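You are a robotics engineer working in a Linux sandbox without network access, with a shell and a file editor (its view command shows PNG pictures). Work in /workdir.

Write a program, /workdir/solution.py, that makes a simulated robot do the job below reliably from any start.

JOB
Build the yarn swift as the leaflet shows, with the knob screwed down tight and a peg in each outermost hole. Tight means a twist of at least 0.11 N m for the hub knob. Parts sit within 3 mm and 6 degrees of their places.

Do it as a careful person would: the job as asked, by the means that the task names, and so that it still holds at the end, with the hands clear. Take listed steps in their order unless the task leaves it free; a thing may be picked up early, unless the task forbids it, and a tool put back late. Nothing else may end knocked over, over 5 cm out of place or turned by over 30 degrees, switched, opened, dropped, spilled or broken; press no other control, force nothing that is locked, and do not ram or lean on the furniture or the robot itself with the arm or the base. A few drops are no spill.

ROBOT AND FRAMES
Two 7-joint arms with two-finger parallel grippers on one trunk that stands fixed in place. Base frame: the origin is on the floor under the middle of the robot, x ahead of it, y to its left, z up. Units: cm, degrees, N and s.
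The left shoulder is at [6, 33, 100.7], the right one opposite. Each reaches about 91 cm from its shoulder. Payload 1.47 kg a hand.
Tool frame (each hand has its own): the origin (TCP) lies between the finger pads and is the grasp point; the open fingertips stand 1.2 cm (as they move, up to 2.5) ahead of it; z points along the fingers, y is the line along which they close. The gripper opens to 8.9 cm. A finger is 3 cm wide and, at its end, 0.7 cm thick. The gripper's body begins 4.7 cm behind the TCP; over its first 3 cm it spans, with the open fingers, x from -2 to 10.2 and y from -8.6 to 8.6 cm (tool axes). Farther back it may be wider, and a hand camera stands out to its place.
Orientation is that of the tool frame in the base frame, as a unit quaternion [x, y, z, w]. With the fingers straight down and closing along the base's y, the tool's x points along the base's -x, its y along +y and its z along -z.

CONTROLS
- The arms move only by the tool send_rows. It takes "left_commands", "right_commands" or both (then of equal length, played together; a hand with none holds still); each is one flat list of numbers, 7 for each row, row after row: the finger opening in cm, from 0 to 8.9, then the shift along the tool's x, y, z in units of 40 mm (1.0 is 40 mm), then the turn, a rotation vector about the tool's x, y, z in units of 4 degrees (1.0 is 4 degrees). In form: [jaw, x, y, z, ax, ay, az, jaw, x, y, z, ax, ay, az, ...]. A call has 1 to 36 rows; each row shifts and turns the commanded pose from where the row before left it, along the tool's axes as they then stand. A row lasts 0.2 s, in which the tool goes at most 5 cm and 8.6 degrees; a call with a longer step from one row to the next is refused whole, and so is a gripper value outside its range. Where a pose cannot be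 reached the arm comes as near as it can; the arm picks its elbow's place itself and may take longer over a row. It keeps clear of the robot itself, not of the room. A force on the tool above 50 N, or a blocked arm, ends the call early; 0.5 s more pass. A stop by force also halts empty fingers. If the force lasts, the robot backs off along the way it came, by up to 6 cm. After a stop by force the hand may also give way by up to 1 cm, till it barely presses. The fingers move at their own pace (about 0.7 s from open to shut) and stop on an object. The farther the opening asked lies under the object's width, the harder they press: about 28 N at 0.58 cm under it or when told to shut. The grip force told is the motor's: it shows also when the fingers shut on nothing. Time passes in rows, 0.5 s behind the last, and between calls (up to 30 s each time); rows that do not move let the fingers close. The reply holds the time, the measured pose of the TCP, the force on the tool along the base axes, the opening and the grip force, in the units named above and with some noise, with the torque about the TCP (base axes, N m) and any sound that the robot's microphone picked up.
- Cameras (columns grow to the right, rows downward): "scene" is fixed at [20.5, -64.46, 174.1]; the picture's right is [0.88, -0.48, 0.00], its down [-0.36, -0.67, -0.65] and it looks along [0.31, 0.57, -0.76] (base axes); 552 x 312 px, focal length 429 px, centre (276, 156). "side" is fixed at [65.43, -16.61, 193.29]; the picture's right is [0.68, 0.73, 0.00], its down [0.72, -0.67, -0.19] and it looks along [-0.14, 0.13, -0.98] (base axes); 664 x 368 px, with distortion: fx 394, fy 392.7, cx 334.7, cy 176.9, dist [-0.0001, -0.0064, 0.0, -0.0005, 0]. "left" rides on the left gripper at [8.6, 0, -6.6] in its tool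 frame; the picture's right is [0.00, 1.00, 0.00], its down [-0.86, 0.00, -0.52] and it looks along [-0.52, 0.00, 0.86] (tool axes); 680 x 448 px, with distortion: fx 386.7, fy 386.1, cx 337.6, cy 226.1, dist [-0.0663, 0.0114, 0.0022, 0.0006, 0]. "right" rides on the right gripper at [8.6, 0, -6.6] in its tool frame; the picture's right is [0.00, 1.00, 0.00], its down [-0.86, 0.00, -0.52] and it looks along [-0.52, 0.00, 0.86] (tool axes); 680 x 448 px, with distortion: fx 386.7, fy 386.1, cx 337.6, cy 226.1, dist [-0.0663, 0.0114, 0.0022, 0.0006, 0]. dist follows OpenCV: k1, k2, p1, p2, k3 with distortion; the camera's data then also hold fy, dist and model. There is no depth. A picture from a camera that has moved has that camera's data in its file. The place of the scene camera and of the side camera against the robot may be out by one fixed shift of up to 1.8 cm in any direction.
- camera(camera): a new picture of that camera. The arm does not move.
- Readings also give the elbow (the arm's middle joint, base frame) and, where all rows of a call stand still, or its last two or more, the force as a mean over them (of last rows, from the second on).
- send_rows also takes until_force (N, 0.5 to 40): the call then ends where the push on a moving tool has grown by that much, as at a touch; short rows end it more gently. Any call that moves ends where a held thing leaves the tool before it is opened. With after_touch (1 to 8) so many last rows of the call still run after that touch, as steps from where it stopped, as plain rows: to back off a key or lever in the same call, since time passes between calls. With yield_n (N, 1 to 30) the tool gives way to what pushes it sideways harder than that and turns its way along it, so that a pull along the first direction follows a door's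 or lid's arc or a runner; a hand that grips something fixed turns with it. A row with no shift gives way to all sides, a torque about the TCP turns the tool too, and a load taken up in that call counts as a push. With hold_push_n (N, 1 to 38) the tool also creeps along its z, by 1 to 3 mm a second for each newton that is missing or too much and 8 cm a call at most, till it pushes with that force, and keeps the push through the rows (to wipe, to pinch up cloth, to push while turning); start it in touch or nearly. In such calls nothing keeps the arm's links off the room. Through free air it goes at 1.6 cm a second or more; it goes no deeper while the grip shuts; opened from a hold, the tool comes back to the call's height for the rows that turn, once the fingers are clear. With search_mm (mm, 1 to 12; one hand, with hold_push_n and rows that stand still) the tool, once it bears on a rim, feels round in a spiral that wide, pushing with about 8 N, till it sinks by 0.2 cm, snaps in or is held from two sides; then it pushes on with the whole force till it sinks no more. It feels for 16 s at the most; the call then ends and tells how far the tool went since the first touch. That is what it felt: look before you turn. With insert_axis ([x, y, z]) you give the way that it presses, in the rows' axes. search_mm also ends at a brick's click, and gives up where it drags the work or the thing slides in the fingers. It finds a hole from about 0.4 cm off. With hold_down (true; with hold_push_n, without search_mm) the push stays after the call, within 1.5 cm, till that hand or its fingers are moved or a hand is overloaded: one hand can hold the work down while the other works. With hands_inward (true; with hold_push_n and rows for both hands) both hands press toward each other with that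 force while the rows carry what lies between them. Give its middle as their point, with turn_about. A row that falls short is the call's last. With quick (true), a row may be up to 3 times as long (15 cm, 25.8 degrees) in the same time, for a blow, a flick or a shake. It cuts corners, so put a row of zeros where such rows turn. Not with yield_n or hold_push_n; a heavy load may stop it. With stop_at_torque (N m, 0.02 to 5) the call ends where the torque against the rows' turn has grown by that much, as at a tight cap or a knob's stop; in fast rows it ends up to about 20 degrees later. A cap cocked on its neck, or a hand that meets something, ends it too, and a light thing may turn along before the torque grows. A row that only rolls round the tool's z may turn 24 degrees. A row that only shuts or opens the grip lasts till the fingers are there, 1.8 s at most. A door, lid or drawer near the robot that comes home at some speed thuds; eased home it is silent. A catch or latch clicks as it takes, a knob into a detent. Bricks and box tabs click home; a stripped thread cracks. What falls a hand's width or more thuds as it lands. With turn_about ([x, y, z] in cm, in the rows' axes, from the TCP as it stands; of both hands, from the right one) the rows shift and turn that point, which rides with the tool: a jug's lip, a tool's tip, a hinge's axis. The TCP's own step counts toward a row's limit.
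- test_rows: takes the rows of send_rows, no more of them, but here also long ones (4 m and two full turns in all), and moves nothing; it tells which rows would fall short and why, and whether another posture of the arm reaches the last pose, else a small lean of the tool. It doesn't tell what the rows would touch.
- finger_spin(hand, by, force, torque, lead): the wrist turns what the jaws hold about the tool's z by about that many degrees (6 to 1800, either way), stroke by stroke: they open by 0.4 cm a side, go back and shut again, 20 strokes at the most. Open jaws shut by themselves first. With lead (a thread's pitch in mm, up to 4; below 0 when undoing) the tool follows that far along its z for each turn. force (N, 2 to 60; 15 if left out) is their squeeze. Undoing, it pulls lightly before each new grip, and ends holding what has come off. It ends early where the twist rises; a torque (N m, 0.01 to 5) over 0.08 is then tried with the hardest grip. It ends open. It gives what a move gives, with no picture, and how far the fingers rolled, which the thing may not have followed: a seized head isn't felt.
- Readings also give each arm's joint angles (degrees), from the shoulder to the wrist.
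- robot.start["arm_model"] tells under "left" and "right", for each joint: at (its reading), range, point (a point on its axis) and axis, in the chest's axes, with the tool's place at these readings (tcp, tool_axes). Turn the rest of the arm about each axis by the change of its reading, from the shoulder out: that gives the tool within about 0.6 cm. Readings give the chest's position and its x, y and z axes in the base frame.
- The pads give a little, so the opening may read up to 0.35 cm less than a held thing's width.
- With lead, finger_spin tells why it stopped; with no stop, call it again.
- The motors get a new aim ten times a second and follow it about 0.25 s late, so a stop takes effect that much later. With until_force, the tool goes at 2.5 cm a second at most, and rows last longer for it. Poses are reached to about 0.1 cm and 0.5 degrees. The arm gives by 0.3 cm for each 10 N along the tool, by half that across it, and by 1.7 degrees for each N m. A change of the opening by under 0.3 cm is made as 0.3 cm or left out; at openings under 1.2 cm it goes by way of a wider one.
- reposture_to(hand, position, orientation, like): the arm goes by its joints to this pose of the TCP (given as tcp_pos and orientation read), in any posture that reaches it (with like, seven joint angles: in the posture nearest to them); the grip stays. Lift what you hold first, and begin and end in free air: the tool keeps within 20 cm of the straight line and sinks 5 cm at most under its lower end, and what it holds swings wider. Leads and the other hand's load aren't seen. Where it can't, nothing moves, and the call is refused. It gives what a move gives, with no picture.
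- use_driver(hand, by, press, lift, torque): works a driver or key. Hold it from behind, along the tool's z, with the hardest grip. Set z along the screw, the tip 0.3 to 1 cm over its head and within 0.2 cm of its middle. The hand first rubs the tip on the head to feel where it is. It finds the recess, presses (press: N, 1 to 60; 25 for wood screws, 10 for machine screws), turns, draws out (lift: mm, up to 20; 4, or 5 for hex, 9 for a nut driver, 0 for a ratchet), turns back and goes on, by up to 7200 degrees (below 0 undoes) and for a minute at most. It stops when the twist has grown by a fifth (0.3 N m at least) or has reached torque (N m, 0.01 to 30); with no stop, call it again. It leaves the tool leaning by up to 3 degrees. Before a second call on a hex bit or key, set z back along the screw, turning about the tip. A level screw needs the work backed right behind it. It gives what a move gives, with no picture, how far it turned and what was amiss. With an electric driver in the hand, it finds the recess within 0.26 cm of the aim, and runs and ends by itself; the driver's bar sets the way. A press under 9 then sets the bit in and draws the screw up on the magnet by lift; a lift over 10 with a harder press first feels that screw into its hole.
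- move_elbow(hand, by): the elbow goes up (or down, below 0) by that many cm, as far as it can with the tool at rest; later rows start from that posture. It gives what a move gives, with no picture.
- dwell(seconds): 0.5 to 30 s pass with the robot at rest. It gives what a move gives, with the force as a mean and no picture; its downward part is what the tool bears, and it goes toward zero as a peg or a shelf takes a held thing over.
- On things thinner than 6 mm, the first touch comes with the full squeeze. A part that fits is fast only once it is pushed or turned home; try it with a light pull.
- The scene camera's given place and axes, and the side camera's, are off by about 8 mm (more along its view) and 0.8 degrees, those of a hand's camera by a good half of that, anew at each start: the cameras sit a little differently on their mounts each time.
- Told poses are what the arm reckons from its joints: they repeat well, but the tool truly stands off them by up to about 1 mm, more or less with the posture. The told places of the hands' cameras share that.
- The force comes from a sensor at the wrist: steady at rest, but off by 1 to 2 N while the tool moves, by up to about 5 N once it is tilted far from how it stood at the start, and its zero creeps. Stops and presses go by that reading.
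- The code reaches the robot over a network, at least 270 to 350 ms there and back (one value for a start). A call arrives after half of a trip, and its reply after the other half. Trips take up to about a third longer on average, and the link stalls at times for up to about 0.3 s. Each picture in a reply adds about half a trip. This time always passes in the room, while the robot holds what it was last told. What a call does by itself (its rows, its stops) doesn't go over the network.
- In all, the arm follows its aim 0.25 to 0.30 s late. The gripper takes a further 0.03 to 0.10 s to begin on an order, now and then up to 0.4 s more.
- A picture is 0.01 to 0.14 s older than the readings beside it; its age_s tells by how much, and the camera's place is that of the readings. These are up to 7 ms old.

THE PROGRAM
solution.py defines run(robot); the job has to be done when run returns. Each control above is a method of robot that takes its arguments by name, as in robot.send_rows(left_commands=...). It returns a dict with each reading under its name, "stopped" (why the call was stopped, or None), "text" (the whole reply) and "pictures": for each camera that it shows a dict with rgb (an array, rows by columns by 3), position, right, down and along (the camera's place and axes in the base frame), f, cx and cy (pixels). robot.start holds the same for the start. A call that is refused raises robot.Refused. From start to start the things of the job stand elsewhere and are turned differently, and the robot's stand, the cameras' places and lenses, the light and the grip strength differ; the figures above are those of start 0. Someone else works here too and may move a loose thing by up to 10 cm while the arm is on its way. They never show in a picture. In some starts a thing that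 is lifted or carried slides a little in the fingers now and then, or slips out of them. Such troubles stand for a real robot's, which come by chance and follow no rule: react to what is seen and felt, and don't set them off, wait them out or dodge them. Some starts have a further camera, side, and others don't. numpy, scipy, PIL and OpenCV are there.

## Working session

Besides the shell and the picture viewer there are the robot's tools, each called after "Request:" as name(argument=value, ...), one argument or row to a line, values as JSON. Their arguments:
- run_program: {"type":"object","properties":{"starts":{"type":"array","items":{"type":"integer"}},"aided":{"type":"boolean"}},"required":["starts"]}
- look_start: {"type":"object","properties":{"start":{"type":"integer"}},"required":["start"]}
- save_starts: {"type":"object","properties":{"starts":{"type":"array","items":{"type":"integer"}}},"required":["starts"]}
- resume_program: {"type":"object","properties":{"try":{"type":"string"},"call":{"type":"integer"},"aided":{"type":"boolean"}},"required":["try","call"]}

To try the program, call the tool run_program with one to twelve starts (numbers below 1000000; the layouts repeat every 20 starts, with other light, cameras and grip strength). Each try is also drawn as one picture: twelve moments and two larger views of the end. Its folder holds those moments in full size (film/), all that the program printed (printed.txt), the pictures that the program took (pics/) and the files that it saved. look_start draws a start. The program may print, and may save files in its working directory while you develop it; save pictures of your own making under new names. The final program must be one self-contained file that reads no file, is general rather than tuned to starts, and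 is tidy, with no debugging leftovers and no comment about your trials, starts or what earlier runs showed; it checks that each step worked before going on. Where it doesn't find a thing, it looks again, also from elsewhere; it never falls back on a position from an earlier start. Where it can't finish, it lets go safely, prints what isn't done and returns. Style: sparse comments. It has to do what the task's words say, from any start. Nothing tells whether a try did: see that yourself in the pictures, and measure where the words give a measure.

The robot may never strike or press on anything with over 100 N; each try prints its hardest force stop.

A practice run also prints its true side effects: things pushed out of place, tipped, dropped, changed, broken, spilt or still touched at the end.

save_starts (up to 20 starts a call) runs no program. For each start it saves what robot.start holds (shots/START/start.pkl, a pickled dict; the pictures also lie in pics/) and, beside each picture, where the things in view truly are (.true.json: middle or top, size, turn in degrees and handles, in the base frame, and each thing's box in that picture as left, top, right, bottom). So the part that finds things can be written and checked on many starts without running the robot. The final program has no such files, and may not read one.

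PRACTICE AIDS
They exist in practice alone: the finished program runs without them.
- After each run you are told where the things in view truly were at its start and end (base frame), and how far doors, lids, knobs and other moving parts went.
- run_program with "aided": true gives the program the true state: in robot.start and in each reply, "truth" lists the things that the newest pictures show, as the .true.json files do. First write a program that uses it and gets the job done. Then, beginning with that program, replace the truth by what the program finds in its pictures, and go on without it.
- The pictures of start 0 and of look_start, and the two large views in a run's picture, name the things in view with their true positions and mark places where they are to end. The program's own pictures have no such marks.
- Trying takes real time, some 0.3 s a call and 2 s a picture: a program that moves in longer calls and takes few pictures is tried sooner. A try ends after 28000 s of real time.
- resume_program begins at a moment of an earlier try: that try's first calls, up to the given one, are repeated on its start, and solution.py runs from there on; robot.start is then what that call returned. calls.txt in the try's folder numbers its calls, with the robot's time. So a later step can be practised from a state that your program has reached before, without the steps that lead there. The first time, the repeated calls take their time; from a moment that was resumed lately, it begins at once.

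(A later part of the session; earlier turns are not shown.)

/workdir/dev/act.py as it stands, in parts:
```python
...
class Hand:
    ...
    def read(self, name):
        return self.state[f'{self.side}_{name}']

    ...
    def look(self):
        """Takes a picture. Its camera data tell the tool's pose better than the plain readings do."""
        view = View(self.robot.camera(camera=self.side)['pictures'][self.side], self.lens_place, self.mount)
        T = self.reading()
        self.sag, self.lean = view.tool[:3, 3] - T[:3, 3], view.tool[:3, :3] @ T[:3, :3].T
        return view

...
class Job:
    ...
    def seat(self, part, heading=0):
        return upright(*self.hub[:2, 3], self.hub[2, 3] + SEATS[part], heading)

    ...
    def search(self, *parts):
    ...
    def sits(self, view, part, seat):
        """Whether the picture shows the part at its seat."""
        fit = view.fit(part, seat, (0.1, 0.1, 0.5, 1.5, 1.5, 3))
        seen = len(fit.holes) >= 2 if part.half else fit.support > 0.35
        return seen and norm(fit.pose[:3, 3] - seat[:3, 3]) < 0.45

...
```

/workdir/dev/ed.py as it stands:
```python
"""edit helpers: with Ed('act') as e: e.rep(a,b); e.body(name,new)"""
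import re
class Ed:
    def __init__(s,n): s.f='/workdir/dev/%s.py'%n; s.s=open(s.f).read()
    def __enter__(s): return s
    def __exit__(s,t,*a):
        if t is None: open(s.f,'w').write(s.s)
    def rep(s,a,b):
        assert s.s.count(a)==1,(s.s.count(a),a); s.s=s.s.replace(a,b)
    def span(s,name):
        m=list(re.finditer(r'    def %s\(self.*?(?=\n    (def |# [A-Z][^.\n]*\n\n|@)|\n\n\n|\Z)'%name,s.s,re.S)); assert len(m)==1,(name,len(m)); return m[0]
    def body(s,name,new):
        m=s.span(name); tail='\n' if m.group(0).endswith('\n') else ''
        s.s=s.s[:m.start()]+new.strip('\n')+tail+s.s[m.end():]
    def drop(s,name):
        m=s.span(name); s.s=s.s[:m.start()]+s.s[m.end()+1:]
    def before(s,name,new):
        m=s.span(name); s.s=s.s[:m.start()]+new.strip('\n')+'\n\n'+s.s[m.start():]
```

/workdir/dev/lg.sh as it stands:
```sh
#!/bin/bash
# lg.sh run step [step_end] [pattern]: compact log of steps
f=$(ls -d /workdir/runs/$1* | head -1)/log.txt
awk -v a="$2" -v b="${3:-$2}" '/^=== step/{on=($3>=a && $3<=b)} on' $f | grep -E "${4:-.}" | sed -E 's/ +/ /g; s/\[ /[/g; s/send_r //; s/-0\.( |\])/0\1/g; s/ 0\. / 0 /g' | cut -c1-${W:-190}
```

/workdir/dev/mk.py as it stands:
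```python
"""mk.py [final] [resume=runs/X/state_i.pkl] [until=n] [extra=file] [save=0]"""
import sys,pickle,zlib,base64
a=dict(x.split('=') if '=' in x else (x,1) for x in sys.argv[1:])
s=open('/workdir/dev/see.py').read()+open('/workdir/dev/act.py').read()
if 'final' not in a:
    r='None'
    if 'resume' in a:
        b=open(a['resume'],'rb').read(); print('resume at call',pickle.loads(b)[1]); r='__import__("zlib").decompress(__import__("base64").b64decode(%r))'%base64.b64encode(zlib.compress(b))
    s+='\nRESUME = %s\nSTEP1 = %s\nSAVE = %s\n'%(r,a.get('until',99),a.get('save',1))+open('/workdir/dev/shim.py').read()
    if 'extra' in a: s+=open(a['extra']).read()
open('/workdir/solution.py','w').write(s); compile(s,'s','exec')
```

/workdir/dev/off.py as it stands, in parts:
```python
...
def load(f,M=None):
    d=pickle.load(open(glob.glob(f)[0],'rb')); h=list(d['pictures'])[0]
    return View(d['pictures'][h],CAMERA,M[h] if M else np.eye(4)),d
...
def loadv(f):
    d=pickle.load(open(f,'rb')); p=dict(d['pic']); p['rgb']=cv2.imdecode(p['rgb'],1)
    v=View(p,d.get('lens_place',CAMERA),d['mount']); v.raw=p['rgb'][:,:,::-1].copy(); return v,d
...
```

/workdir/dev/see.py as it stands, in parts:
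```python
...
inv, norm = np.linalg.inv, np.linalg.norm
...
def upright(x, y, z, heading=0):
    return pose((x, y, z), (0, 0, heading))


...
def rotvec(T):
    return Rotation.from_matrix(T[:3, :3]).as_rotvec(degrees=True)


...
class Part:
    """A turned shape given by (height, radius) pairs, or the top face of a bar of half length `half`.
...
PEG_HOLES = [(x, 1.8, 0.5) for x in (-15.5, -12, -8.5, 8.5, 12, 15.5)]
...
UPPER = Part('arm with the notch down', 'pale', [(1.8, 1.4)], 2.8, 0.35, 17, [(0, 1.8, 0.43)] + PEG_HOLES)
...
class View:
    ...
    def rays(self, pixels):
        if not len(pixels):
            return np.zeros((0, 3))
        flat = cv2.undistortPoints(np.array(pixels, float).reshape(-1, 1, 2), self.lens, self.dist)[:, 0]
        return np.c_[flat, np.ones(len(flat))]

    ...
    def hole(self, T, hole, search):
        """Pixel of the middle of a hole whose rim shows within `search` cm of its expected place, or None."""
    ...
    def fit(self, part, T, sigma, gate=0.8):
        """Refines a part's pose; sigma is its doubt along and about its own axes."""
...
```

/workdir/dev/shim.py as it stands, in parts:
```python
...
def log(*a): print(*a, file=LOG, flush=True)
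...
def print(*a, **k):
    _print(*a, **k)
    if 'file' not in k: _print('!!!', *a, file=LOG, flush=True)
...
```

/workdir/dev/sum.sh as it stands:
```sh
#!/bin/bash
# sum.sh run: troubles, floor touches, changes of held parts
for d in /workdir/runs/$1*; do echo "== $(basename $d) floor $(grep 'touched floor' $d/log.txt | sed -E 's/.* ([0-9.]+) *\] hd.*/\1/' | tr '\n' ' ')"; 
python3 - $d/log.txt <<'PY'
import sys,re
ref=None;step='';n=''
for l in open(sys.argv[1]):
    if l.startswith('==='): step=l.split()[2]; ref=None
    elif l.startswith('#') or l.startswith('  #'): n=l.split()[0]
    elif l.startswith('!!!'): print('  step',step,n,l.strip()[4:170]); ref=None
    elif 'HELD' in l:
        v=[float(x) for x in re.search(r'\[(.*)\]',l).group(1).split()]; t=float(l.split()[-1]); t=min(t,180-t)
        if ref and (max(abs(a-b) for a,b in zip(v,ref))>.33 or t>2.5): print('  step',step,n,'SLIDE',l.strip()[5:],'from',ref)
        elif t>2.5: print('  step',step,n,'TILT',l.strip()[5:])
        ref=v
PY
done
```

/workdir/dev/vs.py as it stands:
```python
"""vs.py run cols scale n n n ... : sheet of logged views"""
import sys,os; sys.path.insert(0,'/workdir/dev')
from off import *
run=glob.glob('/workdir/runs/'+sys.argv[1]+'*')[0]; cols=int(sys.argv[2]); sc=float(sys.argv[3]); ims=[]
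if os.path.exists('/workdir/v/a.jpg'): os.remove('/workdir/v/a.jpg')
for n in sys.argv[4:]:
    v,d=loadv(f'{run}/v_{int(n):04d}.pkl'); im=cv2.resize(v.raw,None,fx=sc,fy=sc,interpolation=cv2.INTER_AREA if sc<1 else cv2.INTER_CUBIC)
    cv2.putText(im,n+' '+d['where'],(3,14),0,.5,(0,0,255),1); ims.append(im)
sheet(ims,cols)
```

View /workdir/v/a.jpg

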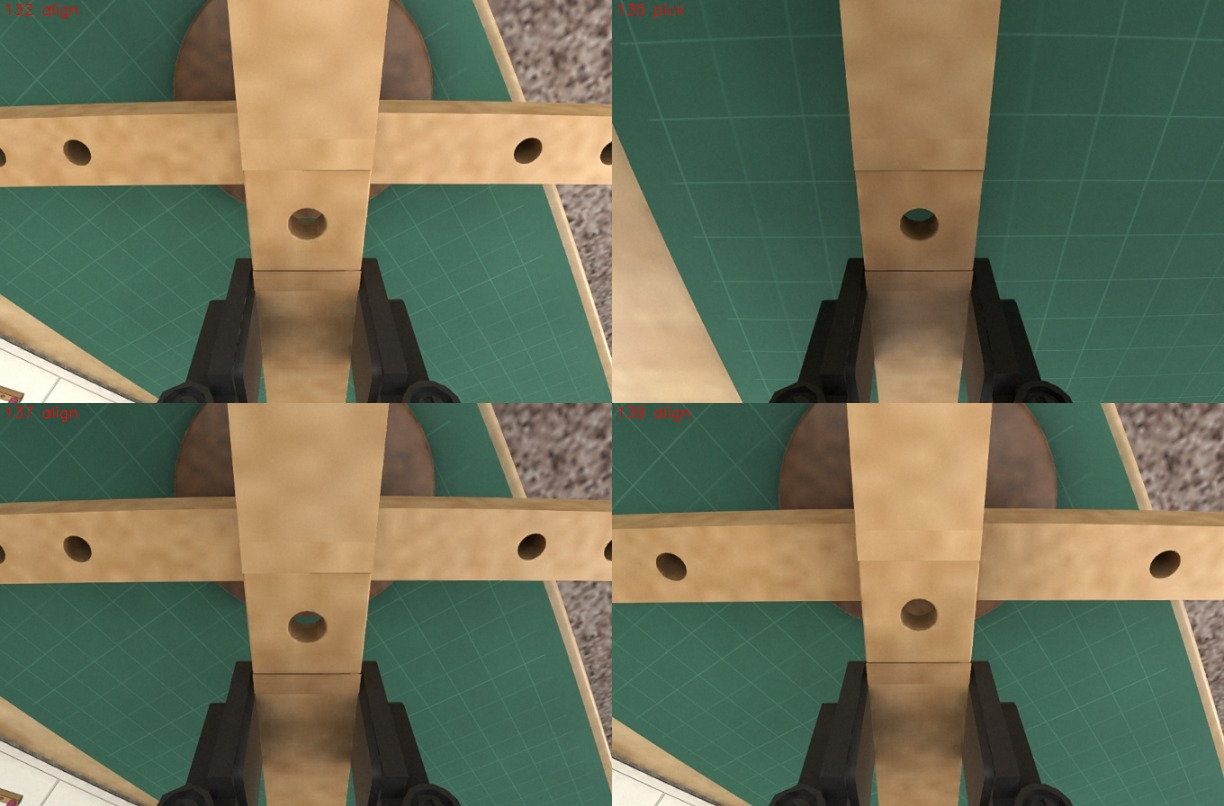

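```bash
cd /workdir && cat > /tmp/p5.py <<'EOF'
import sys; sys.path.insert(0,'/workdir/dev')
from ed import Ed
with Ed('see') as e:
    e.rep("KNOB = Part(","SPOKE = Part('arm on the hub', 'pale', [(1.8, 1.4)], 2.8, 0.35, 17, PEG_HOLES)\nKNOB = Part(")
with Ed('act') as e:
    e.rep("fit = view.fit(UPPER, self.seat(UPPER, self.cross + 90 * quarter)","fit = view.fit(SPOKE, self.seat(UPPER, self.cross + 90 * quarter)")
    e.rep("self.sits(hand.look(), part, self.seat(part, heading))","self.sits(hand.look(), SPOKE if part.half else part, self.seat(part, heading))")
with Ed('shim') as e:
    e.rep("if out.get('sound') or","if out['stopped'] and 'FORCE' not in out['stopped'] and not any(w in out['stopped'] for w in ('force on the tool changed', 'it sank', 'twist at')): log('!!! ODD STOP', out['stopped'][:200])\n                if out.get('sound') or")
EOF
python /tmp/p5.py && python dev/mk.py && grep -h 'sits' runs/017_start*/log.txt | sed -E 's/ +/ /g; s/\[ /[/g' | cut -d' ' -f3- | sed -E 's/\[[^]]*\] hd [-0-9.]+//; s/true.*//' | cut -c1-100 | sort | awk 'NR%2==1'
```

```text
h down  tilt 0.0 d [-0.01 0.04 -0.01] [0.04 0.01 -0.08] sc 846 su 0.38 h 3 
h down  tilt 0.2 d [0.05 0.03 -0.04] [-0.21 -0.04 -0.21] sc 710 su 0.31 h 3 
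knob  tilt 0.4 d [-0.01 -0.02 0.02] [0.45 -0.02 -0. ] sc 112 su 0.55 h 0 
peg  tilt 0.0 d [0.11 0.02 0.17] [0.04 -0.02 0. ] sc 193 su 0.72 h 0 
peg  tilt 0.1 d [0.11 0.04 0.14] [0. 0.12 0. ] sc 208 su 0.85 h 0 
peg  tilt 0.2 d [0.13 0.02 0.15] [0.17 0.13 0. ] sc 213 su 0.88 h 0 
peg  tilt 0.3 d [0.04 -0.04 0.02] [0. -0.26 -0. ] sc 204 su 0.80 h 0 
peg  tilt 0.3 d [0.07 0.02 0.14] [0.23 0.21 0. ] sc 195 su 0.73 h 0 
peg  tilt 0.5 d [0.02 0.02 0.02] [0.03 0.48 -0. ] sc 200 su 0.83 h 0 
tch up  tilt 0.2 d [-0.01 -0.03 -0.01] [0.16 0.01 -0.18] sc 674 su 0.29 h 3 
tch up  tilt 0.3 d [0.01 -0.01 -0.16] [-0.08 0.3 0.05] sc 683 su 0.27 h 3 
washer  tilt 1.1 d [-0.08 -0.06 -0.13] [-0.15 -1.04 -0. ] sc 218 su 0.92 h 0 
```

Request:
run_program(
  starts=[10,11,12,13,14,15,16,17,18],
  aided=true,
)

```text
start 10: the program ran to its end; ended at 761 s after 293 calls; force stops 0; side effects: none; picture: runs/018_start10/film.png
truly, at the start (base frame, cm): swift foot middle [48.1, 8.3, 79.5], turned 137.0 degrees; hub spacer middle [61.5, -0.9, 76.4], turned -156.0 degrees; slip washer middle [47.3, -22.3, 76.3], turned 90.0 degrees; swift arm middle [56.3, 28.2, 76.2], turned -164.0 degrees; swift arm middle [56.7, 43.8, 76.2], turned -180.0 degrees; skein peg middle [56.7, -14.2, 80.1], turned 90.0 degrees; skein peg middle [64.7, -14.1, 80.1], turned 90.0 degrees; skein peg middle [56.8, -22.2, 80.1], turned 90.0 degrees; skein peg middle [64.8, -22.1, 80.1], turned 90.0 degrees; hub knob middle [59.7, -28.4, 76.5], turned -92.0 degrees; swift project board middle [56.5, 10.8, 75.4], turned -90.0 degrees
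truly, at the end (base frame, cm): swift foot middle [48.0, 8.2, 79.5], turned 137.0 degrees; hub spacer middle [48.1, 8.2, 79.0], turned -133.0 degrees; slip washer middle [48.1, 8.2, 80.3], turned 49.0 degrees; swift arm middle [48.0, 8.2, 81.4], turned -31.0 degrees; swift arm middle [48.0, 8.2, 81.4], turned -120.0 degrees; skein peg middle [55.6, 21.7, 85.5], turned -150.0 degrees; skein peg middle [34.7, 16.2, 85.5], turned -64.0 degrees; skein peg middle [40.3, -5.3, 85.5], turned 29.0 degrees; skein peg middle [61.3, 0.2, 85.5], turned 139.0 degrees; hub knob middle [48.0, 8.2, 83.7], turned -106.0 degrees
trouble: the spacer slipped out of the fingers
trouble: the spacer slipped out of the fingers
calls 293 clock 761 real 1075

start 11: the program ran to its end; ended at 659 s after 264 calls; force stops 0; side effects: none; picture: runs/018_start11/film.png
truly, at the start (base frame, cm): swift foot middle [32.3, 28.9, 79.5], turned 169.0 degrees; hub spacer middle [30.2, -4.1, 76.4], turned 63.0 degrees; slip washer middle [31.7, -18.4, 76.3], turned 90.0 degrees; swift arm middle [41.5, 39.6, 76.2], turned -180.0 degrees; swift arm middle [41.5, 47.6, 76.2], turned -180.0 degrees; skein peg middle [41.2, -10.4, 80.1], turned 90.0 degrees; skein peg middle [49.2, -10.4, 80.1], turned 90.0 degrees; skein peg middle [41.2, -18.4, 80.1], turned 90.0 degrees; skein peg middle [49.2, -18.4, 80.1], turned 90.0 degrees; hub knob middle [47.1, -27.5, 76.5], turned 61.0 degrees; swift project board middle [41.1, 14.6, 75.4], turned -90.0 degrees; yarn swift leaflet middle [74.3, 17.0, 87.3], turned -96.0 degrees
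truly, at the end (base frame, cm): swift foot middle [34.0, 11.8, 79.5], turned 134.0 degrees; hub spacer middle [34.0, 11.8, 79.0], turned 99.0 degrees; slip washer middle [34.0, 11.8, 80.3], turned 140.0 degrees; swift arm middle [34.0, 11.8, 81.4], turned 156.0 degrees; swift arm middle [34.0, 11.8, 81.4], turned -114.0 degrees; skein peg middle [48.2, 5.5, 85.5], turned 122.0 degrees; skein peg middle [19.9, 18.2, 85.5], turned 131.0 degrees; skein peg middle [40.2, 26.0, 85.5], turned -162.0 degrees; skein peg middle [27.8, -2.4, 85.5], turned 44.0 degrees; hub knob middle [34.0, 11.8, 83.7], turned 1.0 degrees
calls 264 clock 659 real 975

start 12: the program ran to its end; ended at 703 s after 279 calls; force stops 0; side effects: none; picture: runs/018_start12/film.png
truly, at the start (base frame, cm): swift foot middle [55.1, 7.3, 79.5], turned 105.0 degrees; hub spacer middle [42.0, -8.8, 76.4], turned 45.0 degrees; slip washer middle [46.8, -37.8, 76.3], turned 90.0 degrees; swift arm middle [57.2, 20.2, 76.2], turned 180.0 degrees; swift arm middle [57.2, 28.2, 76.2], turned 180.0 degrees; skein peg middle [56.4, -29.8, 80.1], turned 90.0 degrees; skein peg middle [64.4, -29.9, 80.1], turned 90.0 degrees; skein peg middle [56.3, -37.8, 80.1], turned 90.0 degrees; skein peg middle [64.3, -37.9, 80.1], turned 90.0 degrees; hub knob middle [38.4, -31.3, 76.5], turned 63.0 degrees; swift project board middle [56.5, -4.8, 75.4], turned -90.0 degrees
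truly, at the end (base frame, cm): swift foot middle [48.0, 3.7, 79.5], turned 95.0 degrees; hub spacer middle [48.1, 3.8, 79.0], turned 62.0 degrees; slip washer middle [48.0, 3.7, 80.3], turned -162.0 degrees; swift arm middle [48.1, 3.7, 81.4], turned -159.0 degrees; swift arm middle [48.1, 3.7, 81.4], turned 110.0 degrees; skein peg middle [62.6, 9.3, 85.5], turned -171.0 degrees; skein peg middle [53.4, -10.9, 85.5], turned 102.0 degrees; skein peg middle [33.6, -1.9, 85.5], turned 26.0 degrees; skein peg middle [42.8, 18.2, 85.5], turned 116.0 degrees; hub knob middle [48.0, 3.7, 83.7], turned -112.0 degrees
trouble: the spacer is not where it was
calls 279 clock 703 real 997

start 13: the program ran to its end; ended at 600 s after 236 calls; force stops 0; side effects: none; picture: runs/018_start13/film.png
truly, at the start (base frame, cm): swift foot middle [43.9, -3.1, 79.5], turned 61.0 degrees; hub spacer middle [65.4, -18.1, 76.4], turned 25.0 degrees; slip washer middle [42.0, -32.8, 76.3], turned 90.0 degrees; swift arm middle [49.3, 18.7, 76.2], turned 173.0 degrees; swift arm middle [51.6, 33.2, 76.2], turned -180.0 degrees; skein peg middle [51.5, -24.8, 80.1], turned 90.0 degrees; skein peg middle [59.5, -24.7, 80.1], turned 90.0 degrees; skein peg middle [51.5, -32.8, 80.1], turned 90.0 degrees; skein peg middle [59.5, -32.7, 80.1], turned 90.0 degrees; hub knob middle [36.4, 9.0, 76.5], turned 163.0 degrees; swift project board middle [51.3, 0.2, 75.4], turned -90.0 degrees
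truly, at the end (base frame, cm): swift foot middle [43.9, -3.1, 79.5], turned 61.0 degrees; hub spacer middle [43.9, -3.1, 79.0], turned 47.0 degrees; slip washer middle [43.9, -3.0, 80.3], turned 57.0 degrees; swift arm middle [44.0, -3.1, 81.4], turned 113.0 degrees; swift arm middle [44.0, -3.1, 81.4], turned 25.0 degrees; skein peg middle [30.0, -9.7, 85.5], turned 16.0 degrees; skein peg middle [58.1, 3.4, 85.5], turned 14.0 degrees; skein peg middle [50.2, -17.3, 85.5], turned 115.0 degrees; skein peg middle [37.8, 11.1, 85.5], turned 113.0 degrees; hub knob middle [43.9, -3.1, 83.7], turned -29.0 degrees
calls 236 clock 600 real 861

start 14: the program ran to its end; ended at 690 s after 275 calls; force stops 0; side effects: none; picture: runs/018_start14/film.png
truly, at the start (base frame, cm): swift foot middle [51.5, 24.6, 79.5], turned -139.0 degrees; hub spacer middle [30.7, 26.5, 76.4], turned 122.0 degrees; slip washer middle [32.1, -16.3, 76.3], turned 90.0 degrees; swift arm middle [42.1, 41.7, 76.2], turned -180.0 degrees; swift arm middle [42.1, 49.7, 76.2], turned -180.0 degrees; skein peg middle [41.6, -8.3, 80.1], turned 90.0 degrees; skein peg middle [49.6, -8.3, 80.1], turned 90.0 degrees; skein peg middle [41.6, -16.3, 80.1], turned 90.0 degrees; skein peg middle [49.6, -16.3, 80.1], turned 90.0 degrees; hub knob middle [32.0, 6.5, 76.5], turned 27.0 degrees; swift project board middle [41.6, 16.7, 75.4], turned -90.0 degrees; yarn swift leaflet middle [75.4, 7.6, 87.3], turned -80.0 degrees
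truly, at the end (base frame, cm): swift foot middle [41.8, 12.2, 79.5], turned -158.0 degrees; hub spacer middle [41.8, 12.1, 79.0], turned 106.0 degrees; slip washer middle [41.8, 12.1, 80.3], turned 135.0 degrees; swift arm middle [41.7, 12.1, 81.4], turned -152.0 degrees; swift arm middle [41.7, 12.1, 81.4], turned 119.0 degrees; skein peg middle [49.4, -1.4, 85.5], turned 56.0 degrees; skein peg middle [28.1, 4.8, 85.5], turned 172.0 degrees; skein peg middle [34.1, 25.6, 85.5], turned 93.0 degrees; skein peg middle [55.4, 19.4, 85.5], turned -137.0 degrees; hub knob middle [41.8, 12.2, 83.7], turned 95.0 degrees
calls 275 clock 690 real 1000

start 15: the program ran to its end; ended at 698 s after 278 calls; force stops 0; side effects: none; picture: runs/018_start15/film.png
truly, at the start (base frame, cm): swift foot middle [55.0, 6.5, 79.5], turned 114.0 degrees; hub spacer middle [63.5, -11.9, 76.4], turned -178.0 degrees; slip washer middle [47.0, -27.0, 76.3], turned 90.0 degrees; swift arm middle [53.4, 29.7, 76.2], turned 171.0 degrees; swift arm middle [57.0, 39.0, 76.2], turned -180.0 degrees; skein peg middle [56.5, -19.0, 80.1], turned 90.0 degrees; skein peg middle [64.5, -19.0, 80.1], turned 90.0 degrees; skein peg middle [56.5, -27.0, 80.1], turned 90.0 degrees; skein peg middle [64.5, -27.0, 80.1], turned 90.0 degrees; hub knob middle [52.2, -9.8, 76.5], turned 117.0 degrees; swift project board middle [56.5, 6.0, 75.4], turned -90.0 degrees
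truly, at the end (base frame, cm): swift foot middle [47.4, 3.6, 79.5], turned 106.0 degrees; hub spacer middle [47.4, 3.6, 79.0], turned -163.0 degrees; slip washer middle [47.4, 3.6, 80.3], turned 62.0 degrees; swift arm middle [47.4, 3.6, 81.4], turned -105.0 degrees; swift arm middle [47.4, 3.6, 81.4], turned 164.0 degrees; skein peg middle [51.5, 18.6, 85.5], turned -130.0 degrees; skein peg middle [62.3, -0.7, 85.5], turned 135.0 degrees; skein peg middle [32.6, 8.0, 85.5], turned 153.0 degrees; skein peg middle [43.3, -11.3, 85.5], turned 70.0 degrees; hub knob middle [47.4, 3.6, 83.7], turned -79.0 degrees
calls 278 clock 698 real 1016

start 16: the program ran to its end; ended at 761 s after 301 calls; force stops 0; side effects: none; picture: runs/018_start16/film.png
truly, at the start (base frame, cm): swift foot middle [52.2, 14.3, 79.5], turned -133.0 degrees; hub spacer middle [39.9, -30.8, 76.4], turned -120.0 degrees; slip washer middle [41.3, -21.6, 76.3], turned 89.0 degrees; swift arm middle [52.0, 36.3, 76.2], turned 179.0 degrees; swift arm middle [52.1, 44.3, 76.2], turned 179.0 degrees; skein peg middle [50.9, -13.7, 80.1], turned 89.0 degrees; skein peg middle [58.9, -13.8, 80.1], turned 89.0 degrees; skein peg middle [50.8, -21.7, 80.1], turned 89.0 degrees; skein peg middle [58.8, -21.8, 80.1], turned 89.0 degrees; hub knob middle [60.8, -8.1, 76.5], turned -117.0 degrees; swift project board middle [51.2, 11.3, 75.4], turned -91.0 degrees
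truly, at the end (base frame, cm): swift foot middle [43.8, 7.7, 79.5], turned -150.0 degrees; hub spacer middle [43.8, 7.7, 79.0], turned -89.0 degrees; slip washer middle [43.8, 7.6, 80.3], turned 48.0 degrees; swift arm middle [43.8, 7.7, 81.4], turned -102.0 degrees; swift arm middle [43.8, 7.7, 81.4], turned 167.0 degrees; skein peg middle [47.1, 22.9, 85.5], turned -150.0 degrees; skein peg middle [58.9, 4.1, 85.5], turned 145.0 degrees; skein peg middle [28.7, 11.3, 85.5], turned 149.0 degrees; skein peg middle [40.6, -7.4, 85.5], turned 67.0 degrees; hub knob middle [43.8, 7.7, 83.7], turned 24.0 degrees
calls 301 clock 760 real 1060

start 17: the program ran to its end; ended at 380 s after 176 calls; force stops 0; side effects: none; picture: runs/018_start17/film.png
truly, at the start (base frame, cm): swift foot middle [49.0, -7.0, 79.5], turned 159.0 degrees; hub spacer middle [56.0, -42.0, 76.4], turned 65.0 degrees; slip washer middle [37.2, -33.3, 76.3], turned 90.0 degrees; swift arm middle [45.5, 22.6, 76.2], turned 167.0 degrees; swift arm middle [47.0, 32.7, 76.2], turned -180.0 degrees; skein peg middle [46.7, -25.3, 80.1], turned 90.0 degrees; skein peg middle [54.7, -25.3, 80.1], turned 90.0 degrees; skein peg middle [46.7, -33.3, 80.1], turned 90.0 degrees; skein peg middle [54.7, -33.3, 80.1], turned 90.0 degrees; hub knob middle [62.5, -12.3, 76.5], turned 63.0 degrees; swift project board middle [46.6, -0.3, 75.4], turned -90.0 degrees; yarn swift leaflet middle [79.0, -4.1, 87.3], turned -90.0 degrees
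truly, at the end (base frame, cm): swift foot middle [45.6, -2.4, 79.5], turned 165.0 degrees; hub spacer middle [45.6, -2.4, 79.0], turned 111.0 degrees; slip washer middle [45.6, -2.4, 80.3], turned -161.0 degrees; swift arm middle [45.6, -2.4, 81.4], turned 119.0 degrees; swift arm middle [45.6, -2.4, 81.4], turned -152.0 degrees; skein peg middle [46.7, -25.3, 80.1], turned 90.0 degrees; skein peg middle [54.7, -25.3, 80.1], turned 90.0 degrees; skein peg middle [46.7, -33.3, 80.1], turned 90.0 degrees; skein peg middle [54.7, -33.3, 80.1], turned 90.0 degrees; hub knob middle [62.5, -12.3, 76.5], turned 63.0 degrees
trouble: the arm with the notch down is not at its seat
<run_path>.Stuck: the arm with the notch down could not be found
calls 176 clock 380 real 467

start 18: the program ran to its end; ended at 790 s after 314 calls; force stops 0; side effects: none; picture: runs/018_start18/film.png
truly, at the start (base frame, cm): swift foot middle [58.4, 10.8, 79.5], turned -180.0 degrees; hub spacer middle [40.1, -9.8, 76.4], turned 103.0 degrees; slip washer middle [35.9, -19.2, 76.3], turned 90.0 degrees; swift arm middle [44.5, 28.9, 76.2], turned -161.0 degrees; swift arm middle [46.4, 46.7, 76.2], turned 180.0 degrees; skein peg middle [45.5, -11.3, 80.1], turned 90.0 degrees; skein peg middle [53.5, -11.4, 80.1], turned 90.0 degrees; skein peg middle [45.4, -19.3, 80.1], turned 90.0 degrees; skein peg middle [53.4, -19.4, 80.1], turned 90.0 degrees; hub knob middle [62.4, 0.7, 76.5], turned 10.0 degrees; swift project board middle [45.7, 13.7, 75.4], turned -90.0 degrees; yarn swift leaflet middle [80.8, 14.8, 87.3], turned -89.0 degrees
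truly, at the end (base frame, cm): swift foot middle [38.8, 10.4, 79.5], turned 178.0 degrees; hub spacer middle [38.8, 10.4, 79.0], turned 92.0 degrees; slip washer middle [38.7, 10.5, 80.3], turned 84.0 degrees; swift arm middle [38.8, 10.4, 81.4], turned -109.0 degrees; swift arm middle [38.8, 10.5, 81.4], turned 160.0 degrees; skein peg middle [53.4, 5.2, 85.5], turned 136.0 degrees; skein peg middle [43.8, 25.1, 85.5], turned -136.0 degrees; skein peg middle [24.3, 15.7, 85.5], turned 138.0 degrees; skein peg middle [33.8, -4.3, 85.5], turned 56.0 degrees; hub knob middle [38.8, 10.4, 83.7], turned -30.0 degrees
trouble: the foot is not where it was
trouble: the arms on the hub are not seen well
trouble: the arms on the hub are not seen well
trouble: the arms on the hub are not seen well
calls 314 clock 790 real 1042
```

```bash
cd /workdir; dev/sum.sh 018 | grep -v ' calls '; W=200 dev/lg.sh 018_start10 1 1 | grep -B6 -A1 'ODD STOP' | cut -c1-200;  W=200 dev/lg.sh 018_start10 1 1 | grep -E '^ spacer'
```

```text
== 018_start10 floor 75.29 75.32 
  step 1 #56 ODD STOP stopped in row 5 (right hand): the held thing left the tool; the commanded pose is now the measured one
  step 1 #57 trouble: the spacer slipped out of the fingers
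  step 1 #77 ODD STOP stopped in row 6 (right hand): the held thing left the tool; the commanded pose is now the measured one
  step 1 #77 SOUND ['heard: thud']
  step 1 #78 trouble: the spacer slipped out of the fingers
  step 5 #180 ODD STOP the grip shut on nothing
  step 5 #181 ODD STOP the jaws are shut, and hold nothing
  step 5 #182 ODD STOP the jaws are shut, and hold nothing
== 018_start11 floor 75.34 75.36 75.35 
== 018_start12 floor 75.35 75.35 75.43 
  step 1 #70 trouble: the spacer is not where it was
== 018_start13 floor 75.33 75.38 
  step 9 #224 SLIDE peg [-0.09 -0.38  5.21] tilt 3 from [-0.06, -0.24, 5.21]
== 018_start14 floor 75.38 75.37 75.38 
  step 6 #179 SLIDE peg [-0.28 -0.07  4.85] tilt 0 from [-0.21, -0.06, 5.19]
  step 7 #195 SLIDE peg [ 0.09 -0.41  5.14] tilt 4 from [-0.07, -0.2, 5.19]
== 018_start15 floor 75.35 75.34 75.32 
== 018_start16 floor 75.33 75.29 75.35 
  step 6 #203 SLIDE peg [0.1  0.45 5.04] tilt 4 from [0.04, 0.07, 5.18]
== 018_start17 floor 75.34 75.38 75.35 
  step 4 #136 trouble: the arm with the notch down is not at its seat
  step 4 #176 e {part.name}', lambda part=part: self.fit_part(part)
  step 4 #176 <run_path>.Stuck: the arm with the notch down could not be found
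== 018_start18 floor 75.36 75.33 75.32 75.4 
  step 0 #44 trouble: the foot is not where it was
  step 4 #173 trouble: the arms on the hub are not seen well
  step 4 #178 trouble: the arms on the hub are not seen well
  step 4 #183 trouble: the arms on the hub are not seen well
#53 look r in hover [61.55 -0.71 83.14] hd 55.0 tilt 0.0
 refit spacer [61.57 -0.8 75.27] hd 55.0 tilt 0.0 d [0.01 0.03 -0.05] [-0.02 -0.01 0 ] sc 329 su 0.89 h 1 true [61.5, -0.9] z 75.3 yaw -156.0 tilt 0
 refit spacer [61.59 -0.78 75.31] hd 55.0 tilt 0.0 d [0.03 0 -0.01] [-0.01 -0.01 0 ] sc 322 su 0.87 h 1 true [61.5, -0.9] z 75.3 yaw -156.0 tilt 0
 #54 121s r n=2 [61.59, -0.98, 81.68] F [0.1, 0.1, -0.2] open 6.21 j [31, 43, -1, 81, 1, 57, -26] 
 #55 124s r n=12 [61.52, -0.99, 78.2] F [0.0, -0.2, -0.5] open 6.21 j [31, 46, -1, 82, 1, 53, -26] 
 #56 127s r n=1 [61.55, -0.97, 78.23] F [0.0, -0.2, -0.3] open 4.29 j [31, 46, -1, 82, 1, 53, -26] 
!!! ODD STOP stopped in row 5 (right hand): the held thing left the tool; the commanded pose is now the measured one
 #57 128s r n=5 [61.53, -0.96, 81.2] F [-0.1, -0.1, -0.6] open 0.0 j [31, 43, -1, 81, 1, 56, -26] STOP stopped in row 5 (right hand): the held thing
--
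 #75 169s r n=1 [61.56, -1.0, 78.18] F [-0.2, -0.2, -0.3] open 4.32 j [20, 46, 13, 82, -12, 53, 21] 
 #76 171s r n=5 [61.52, -0.99, 81.21] F [-0.3, 0.1, -0.5] open 4.32 j [20, 44, 13, 81, -11, 57, 21] 
#77 look r in pick [61.6 -0.9 81.18] hd 15.0 tilt 0.0
 HELD spacer [-0.12 0.07 1.78] tilt 0
 in_hand spacer [61.5 -0.93 78.24] hd 15.0 tilt 0.0 d [-0.08 0 -0.09] [-0.01 -0.17 0 ] sc 304 su 0.59 h 1 true [61.5, -1.0] z 78.3 yaw -153.0 tilt 0
 in_hand spacer [61.48 -0.94 78.22] hd 15.0 tilt 0.0 d [-0.1 0 -0.1] [0.01 -0.07 0 ] sc 309 su 0.61 h 1 true [61.5, -1.0] z 78.3 yaw -153.0 tilt 0
!!! ODD STOP stopped in row 6 (right hand): the held thing left the tool; the commanded pose is now the measured one
!!! SOUND ['heard: thud']
 spacer ['[61.63 -0.74 75.39] hd 0.0 tilt 0.0']
 spacer ['[61.7 -0.73 75.34] hd -0.0 tilt 0.0']
```

```bash
cd /workdir && W=220 dev/lg.sh 018_start10 5 5 | tail -17;  W=200 dev/lg.sh 018_start10 1 1 | grep -A1 'SOUND' | tail -1; cat runs/018_start10/printed.txt | head; grep -n 'finger' runs/018_start10/calls.txt
```

```text
 HELD knob [0.06 0.08 1.87] tilt 0
 in_hand knob [48.1 8.31 84.26] hd -39.9 tilt 0.2 d [0 0 0.] [0 0 0] sc 150 su 0.47 h 0 true [48.1, 8.2] z 84.3 yaw -51.0 tilt 0
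 in_hand knob [48.1 8.31 84.26] hd -39.9 tilt 0.2 d [0. 0 0.] [0 0 0] sc 150 su 0.47 h 0 true [48.1, 8.2] z 84.3 yaw -51.0 tilt 0
 see_hub foot [48.11 8.27 75.33] hd 0.0 tilt 0.0 d [-0.01 0.01 0 ] [0 0 0.] sc 306 su 0.42 h 0 true [48.0, 8.2] z 75.3 yaw 137.0 tilt 0
 #178 384s r n=7 [48.08, 8.2, 86.64] F [-0.6, -0.2, -0.4] open 2.96 j [16, 33, 35, 95, -22, 58, 98] STOP stopped in row 7 (right hand): FORCE; the com
 #179 446s finger r n=0 [48.12, 8.19, 86.65] F [-0.7, 0.0, -0.1] open 4.48 j [47, 28, -3, 96, 1, 56, 154] {'fingers rolled': 970.0, 'strokes': 6} 
 #180 506s finger r n=0 [48.11, 8.14, 86.58] F [-1.0, -0.1, -0.3] open 4.29 j [53, 29, -10, 96, 5, 56, 162] {'fingers rolled': 910.0, 'strokes': 6} 
!!! ODD STOP the grip shut on nothing
 #181 553s finger r n=0 [48.17, 8.13, 87.4] F [-1.1, -0.3, 0.1] open 0.0 j [40, 28, 5, 95, -3, 57, 34] {'fingers rolled': 328.0, 'strokes': 4} STOP the grip shut on nothing
!!! ODD STOP the jaws are shut, and hold nothing
 #182 556s finger r n=0 [48.19, 8.14, 87.4] F [-0.9, 0.0, -0.2] open 0.0 j [40, 28, 5, 95, -3, 57, 34] {'fingers rolled': 0.0, 'strokes': 0} STOP the jaws are shut, and hold nothing
!!! ODD STOP the jaws are shut, and hold nothing
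 #183 558s finger r n=0 [48.19, 8.14, 87.4] F [-0.9, -0.1, -0.1] open 0.0 j [40, 28, 5, 95, -3, 57, 34] {'fingers rolled': 0.0, 'strokes': 0} STOP the jaws are shut, and hold nothing
 #184 560s r n=1 [48.22, 8.08, 87.36] F [-0.9, -0.1, 0.0] open 4.19 j [40, 28, 5, 95, -3, 57, 34] 
 #185 562s r n=5 [48.16, 8.09, 94.4] F [-0.9, -0.2, -0.2] open 4.19 j [40, 24, 5, 89, -3, 67, 33] 
#186 look r in fit_knob [48.25 8.2 94.38] hd 12.5 tilt 0.4
 sits knob [48.13 8.26 82.44] hd -0.0 tilt 0.3 d [0.02 -0.01 -0.04] [-0.16 0.3 0 ] sc 99 su 0.52 h 0 true [48.0, 8.2] z 82.5 yaw -106.0 tilt 0
 #78 174s r n=11 [59.24, 0.51, 87.99] F [-0.4, 0.0, -0.6] open 0.0 j [21, 37, 15, 81, -10, 64, 20] STOP stopped in row 6 (right hand): the held thing
trouble: the spacer slipped out of the fingers
trouble: the spacer slipped out of the fingers
calls 293 clock 761 real 1075
179:179 445.8 s finger_spin
180:180 506.5 s finger_spin
181:181 553.1 s finger_spin
182:182 555.6 s finger_spin
183:183 558.1 s finger_spin
```

```bash
cd /workdir && W=160 dev/lg.sh 018_start17 4 4 | grep -B5 '!!! trouble' | head; W=160 dev/lg.sh 018_start18 4 4 | grep -B2 '!!! trouble' | head -8; python dev/vs.py 018_start17 1 0.9 136; cp v/a.jpg /tmp/a1.jpg; python dev/vs.py 018_start18 1 0.9 173; cp v/a.jpg /tmp/a2.jpg; python -c "
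import cv2,numpy as np
cv2.imwrite('/workdir/v/a.jpg',np.hstack([cv2.imread('/tmp/a1.jpg'),cv2.imread('/tmp/a2.jpg')]))"
```

```text
 #133 289s l n=6 [42.36, -4.18, 83.35] F [-1.6, 0.6, 0.6] open 2.8 j [-84, -31, 125, 114, 33, 51, 51] 
 #134 290s l n=1 [42.47, -4.15, 83.3] F [-0.1, 0.2, 0.0] open 4.05 j [-84, -32, 125, 114, 33, 51, 51] 
 #135 292s l n=6 [42.45, -4.19, 92.3] F [-0.3, 0.0, 0.0] open 4.05 j [-78, -23, 117, 109, 23, 62, 57] 
#136 look l in fit_part [42.54 -4.15 92.32] hd 28.2 tilt 0.2
 sits he hub [45.76 -2.45 80.7 ] hd 28.0 tilt 3.0 d [0.05 0.46 0.12] [-2.94 -0.51 -1.95] sc 730 su 0.30 h 3 true [45.6, -2.4] z 80.5 yaw 119.0 tilt 0
!!! trouble: the arm with the notch down is not at its seat
 see_hub foot [38.83 10.42 75.41] hd -0.0 tilt 0.0 d [0.03 0.01 0.01] [0. 0 0.] sc 250 su 0.30 h 0 true [38.8, 10.4] z 75.3 yaw 178.0 tilt 0
 see_arm he hub [38.35 10.61 80.56] hd -13.4 tilt 7.8 d [-0.51 0.11 -0.05] [3.84 -6.82 -3.17] sc 548 su 0.25 h 1 true [38.8, 10.5] z 80.5 yaw 170.0 tilt 0
!!! trouble: the arms on the hub are not seen well
--
 see_hub foot [38.84 10.38 75.41] hd 0.0 tilt 0.0 d [0. -0.04 0.02] [0 0 0.] sc 249 su 0.30 h 0 true [38.8, 10.4] z 75.3 yaw 178.0 tilt 0
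 see_arm he hub [38.36 10.57 80.58] hd -13.3 tilt 7.5 d [-0.5 0.11 -0.03] [3.81 -6.47 -3.03] sc 580 su 0.27 h 1 true [38.7, 10.4] z 85.7 yaw 80.0 tilt 180
!!! trouble: the arms on the hub are not seen well
--
```

View /workdir/v/a.jpg

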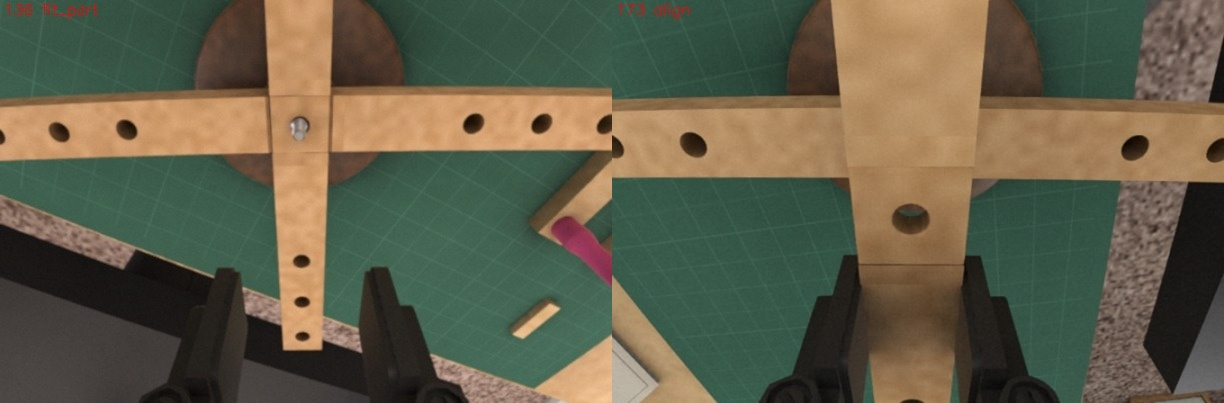

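```bash
cd /workdir
python3 - <<'EOF'
import glob,re
for d in sorted(glob.glob('/workdir/runs/01[678]*')):
    L=open(d+'/log.txt').read().split('=== step ')
    o=[]
    for s in L[1:]:
        i=int(s.split()[0])
        if i>=6: o.append('%d/%d'%(s.count('in align'),s.count('in fit_peg')-1))
        if i==5:
            z=[(re.search(r', ([\d.]+)\] F',l).group(1)) for l in s.splitlines() if ' finger ' in l or 'STOP stopped in row' in l]; 
            r=sum(float(x) for x in re.findall(r"rolled': ([\d.]+)",s)); h=re.search(r'finger (\w)',s).group(1)
    print(d[-11:],o,h,z,r)
EOF
```

```text
/016_start0 ['4/1', '2/1', '5/1', '4/1'] r ['86.66', '86.59', '86.5', '86.46'] 2239.0
/016_start1 ['2/1', '5/1', '2/1', '5/1'] l ['86.19', '85.95', '85.82'] 2330.0
/016_start3 ['4/1', '5/1', '7/2', '3/1'] l ['86.25', '86.04', '85.97'] 2282.0
/016_start4 ['2/1', '3/1', '2/1', '2/1'] r ['86.25', '86.02', '85.94'] 2285.0
/016_start5 ['10/2', '2/1', '4/1', '9/2'] r ['85.87', '85.64', '85.46', '85.41'] 2158.0
/016_start6 ['4/1', '2/1', '7/1', '2/1'] l ['86.74', '86.69', '86.69', '86.8'] 2340.0
/017_start7 ['4/1', '3/1', '3/1', '3/1'] r ['86.29', '86.05', '85.89'] 2181.0
/017_start8 ['2/1', '3/1', '3/1', '4/1'] r ['86.0', '85.69', '85.64'] 2228.0
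/017_start9 ['8/1', '2/1', '4/1', '2/1'] r ['86.19', '85.93', '85.86'] 2281.0
018_start10 ['4/1', '2/1', '3/1', '3/1'] r ['86.64', '86.65', '86.58', '87.4', '87.4', '87.4'] 2208.0
018_start11 ['2/1', '4/1', '6/1', '2/1'] r ['86.32', '86.04', '85.96'] 2263.0
018_start12 ['2/1', '2/1', '2/1', '7/1'] r ['86.66', '86.49', '86.44'] 2331.0
018_start13 ['2/1', '2/1', '5/1', '4/1'] r ['86.79', '86.65', '86.6', '86.73'] 2290.0
018_start14 ['3/1', '5/1', '5/1', '6/1'] r ['86.22', '86.05', '86.0'] 2424.0
018_start15 ['7/1', '3/1', '2/1', '3/1'] r ['86.14', '85.94', '85.94'] 2364.0
018_start16 ['4/1', '4/1', '2/1', '4/1'] r ['86.34', '86.01', '85.96'] 2384.0
018_start17 [] r ['86.34', '86.01', '85.96'] 2384.0
018_start18 ['2/1', '2/1', '4/1', '3/1'] l ['86.81', '86.56', '86.42', '86.39'] 2168.0
```

```bash
cd /workdir && mkdir -p old && cp dev/see.py old/see_018.py && cp dev/act.py old/act_018.py && grep -c 'in overview' runs/018_start1[0-8]/log.txt | tr '\n' ' '; cat > /tmp/p6.py <<'EOF'
import sys; sys.path.insert(0,'/workdir/dev')
from ed import Ed
with Ed('see') as e:
    e.rep("or the top face of a bar of half length `half`","or a bar of half length `half`")
    e.rep("np.array([(x, y, h[0]) for x","np.array([(x, y, h[-1]) for x")
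    e.s=e.s.replace("[(1.8, 1.4)], 2.8","BAR, 2.8")
    e.rep("PEG_HOLES = [","BAR = [(0, 1.4), (1.8, 1.4)]\nPEG_HOLES = [")
    e.body('gap','''
    def gap(self, camera, rays, shaded=False):
        """Angle by which each ray passes outside the shape; camera is given in the part's frame.

        Where the sides may be lost in shade, the rim of the top counts as an outline too.
        """
        eye, d = camera[:3, 3], rays @ camera[:3, :3].T
        t = (self.h - eye[2]) / (d[:, 2:] + 1e-9)
        x, y = eye[0] + t * d[:, :1], eye[1] + t * d[:, 1:2]
        off = np.maximum(abs(x) - self.half, abs(y) - self.r) if self.half else np.hypot(x, y) - self.r
        angles = np.where(t > 0, off / abs(t), 1)
        whole, top = angles.min(axis=1), angles[:, -1]
        return np.where(shaded & (abs(top) < abs(whole)), top, whole)
''')
    e.rep("p = p[abs(part.gap(inv(T) @ self.camera, self.rays(p))) * self.f < gate]","p = p[abs(self.misses(part, T, self.rays(p))) < gate]")
    e.before('outline','''
    def misses(self, part, T, rays):
        return part.gap(inv(T) @ self.camera, rays, part.colour in ('pale', 'white')) * self.f
''')
    e.rep("for gate in (gate, 0.25):","for gate, rough in ((gate, True), (0.2, False)):")
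    e.rep("np.r_[part.gap(inv(T) @ self.camera, rays) * self.f, (self","np.r_[self.misses(part, T, rays), (self")
    e.rep("found = [(hole, self.hole(T, hole, gate)) for","found = [(hole, self.hole(T, hole, max(gate, 0.3))) for")
    e.rep("            weight = np.r_[np.full(len(rays), min(0.3, 40 / (len(rays) + 1))), np.full(pixels.size, 5.0)]",
          "            trust = 0.3 if rough and len(found) > 1 else 40\n            weight = np.r_[np.full(len(rays), min(0.3, trust / (len(rays) + 1))), np.full(pixels.size, 5.0)]")
EOF
python /tmp/p6.py; cat > /tmp/t11.py <<'EOF'
import sys,re; sys.path.insert(0,'/workdir/dev')
from off import *
# arm fits on logged views: compare with truth
R={}
for run in sorted(glob.glob('/workdir/runs/01[78]_*')):
    L=open(run+'/log.txt').read()
    steps={int(i):int(n) for i,n in re.findall(r'=== step (\d+) .* at call (\d+)',L)}
    for f in sorted(glob.glob(run+'/v_*.pkl')):
        n=int(f[-8:-4]); st=max(i for i,c in steps.items() if c<n)
        if st not in (3,4,6): continue
        d=pickle.load(open(f,'rb'))
        if not (d['where'] in('fit_part','overview','fit_peg') or d['where']=='align' and st>3): continue
        v,d=loadv(f)
        arms=[t for t in d['truth'] if 'swift arm' in t['name'] and abs(t['foot_top_z'][0]-80.5)<.8]
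        for t in arms:
            for dy in (-2,2):
                T=upright(*d['hub'][:2,3],d['hub'][2,3]+5.2,t['yaw']+dy)
                fit=v.fit(SPOKE,T,(0.15,0.15,0.1,1.5,2,3)); D=inv(T)@fit.pose
                R.setdefault((st,d['where']),[]).append((len(fit.holes),*D[:3,3],*rotvec(D)+(0,0,dy),run[-2:],n))
for k,v in R.items():
    a=np.array([x[:7] for x in v]); ok=a[:,0]>=2
    print(k,len(a),'few holes',(~ok).sum(),'std',a[ok,1:].std(0),'max',abs(a[ok,1:]).max(0))
    bad=[x[7:]+(x[0],) for x in v if x[0]<2 or norm(x[1:4])>.3]; print('   ',sorted(set(bad))[:10])
EOF
time python /tmp/t11.py
```

```text
runs/018_start10/log.txt:7 runs/018_start11/log.txt:6 runs/018_start12/log.txt:6 runs/018_start13/log.txt:5 runs/018_start14/log.txt:6 runs/018_start15/log.txt:7 runs/018_start16/log.txt:7 runs/018_start17/log.txt:0 runs/018_start18/log.txt:6 (3, 'fit_part') 24 few holes 0 std [0.03 0.04 0.02 0.12 0.08 0.18] max [0.08 0.07 0.08 0.23 0.26 0.4 ]
    []
(4, 'align') 74 few holes 0 std [0.05 0.06 0.02 0.17 0.15 0.18] max [0.1  0.13 0.15 0.47 0.42 0.46]
    []
(4, 'fit_part') 48 few holes 0 std [0.13 0.13 0.05 0.36 0.18 0.22] max [0.56 0.51 0.15 1.39 0.36 0.63]
    [('14', 139, 3), ('14', 139, 4), ('17', 136, 3), ('17', 136, 4)]
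(6, 'overview') 44 few holes 0 std [0.07 0.07 0.05 0.63 0.25 0.25] max [0.15 0.19 0.21 2.03 0.59 0.74]
    []
(6, 'align') 160 few holes 0 std [0.06 0.06 0.02 0.31 0.27 0.21] max [0.16 0.14 0.14 0.72 0.7  0.84]
    []
(6, 'fit_peg') 88 few holes 0 std [0.06 0.06 0.02 0.3  0.28 0.36] max [0.16 0.15 0.13 0.76 0.98 1.06]
    []
real	0m31.922s
user	0m31.261s
sys	0m0.537s
```

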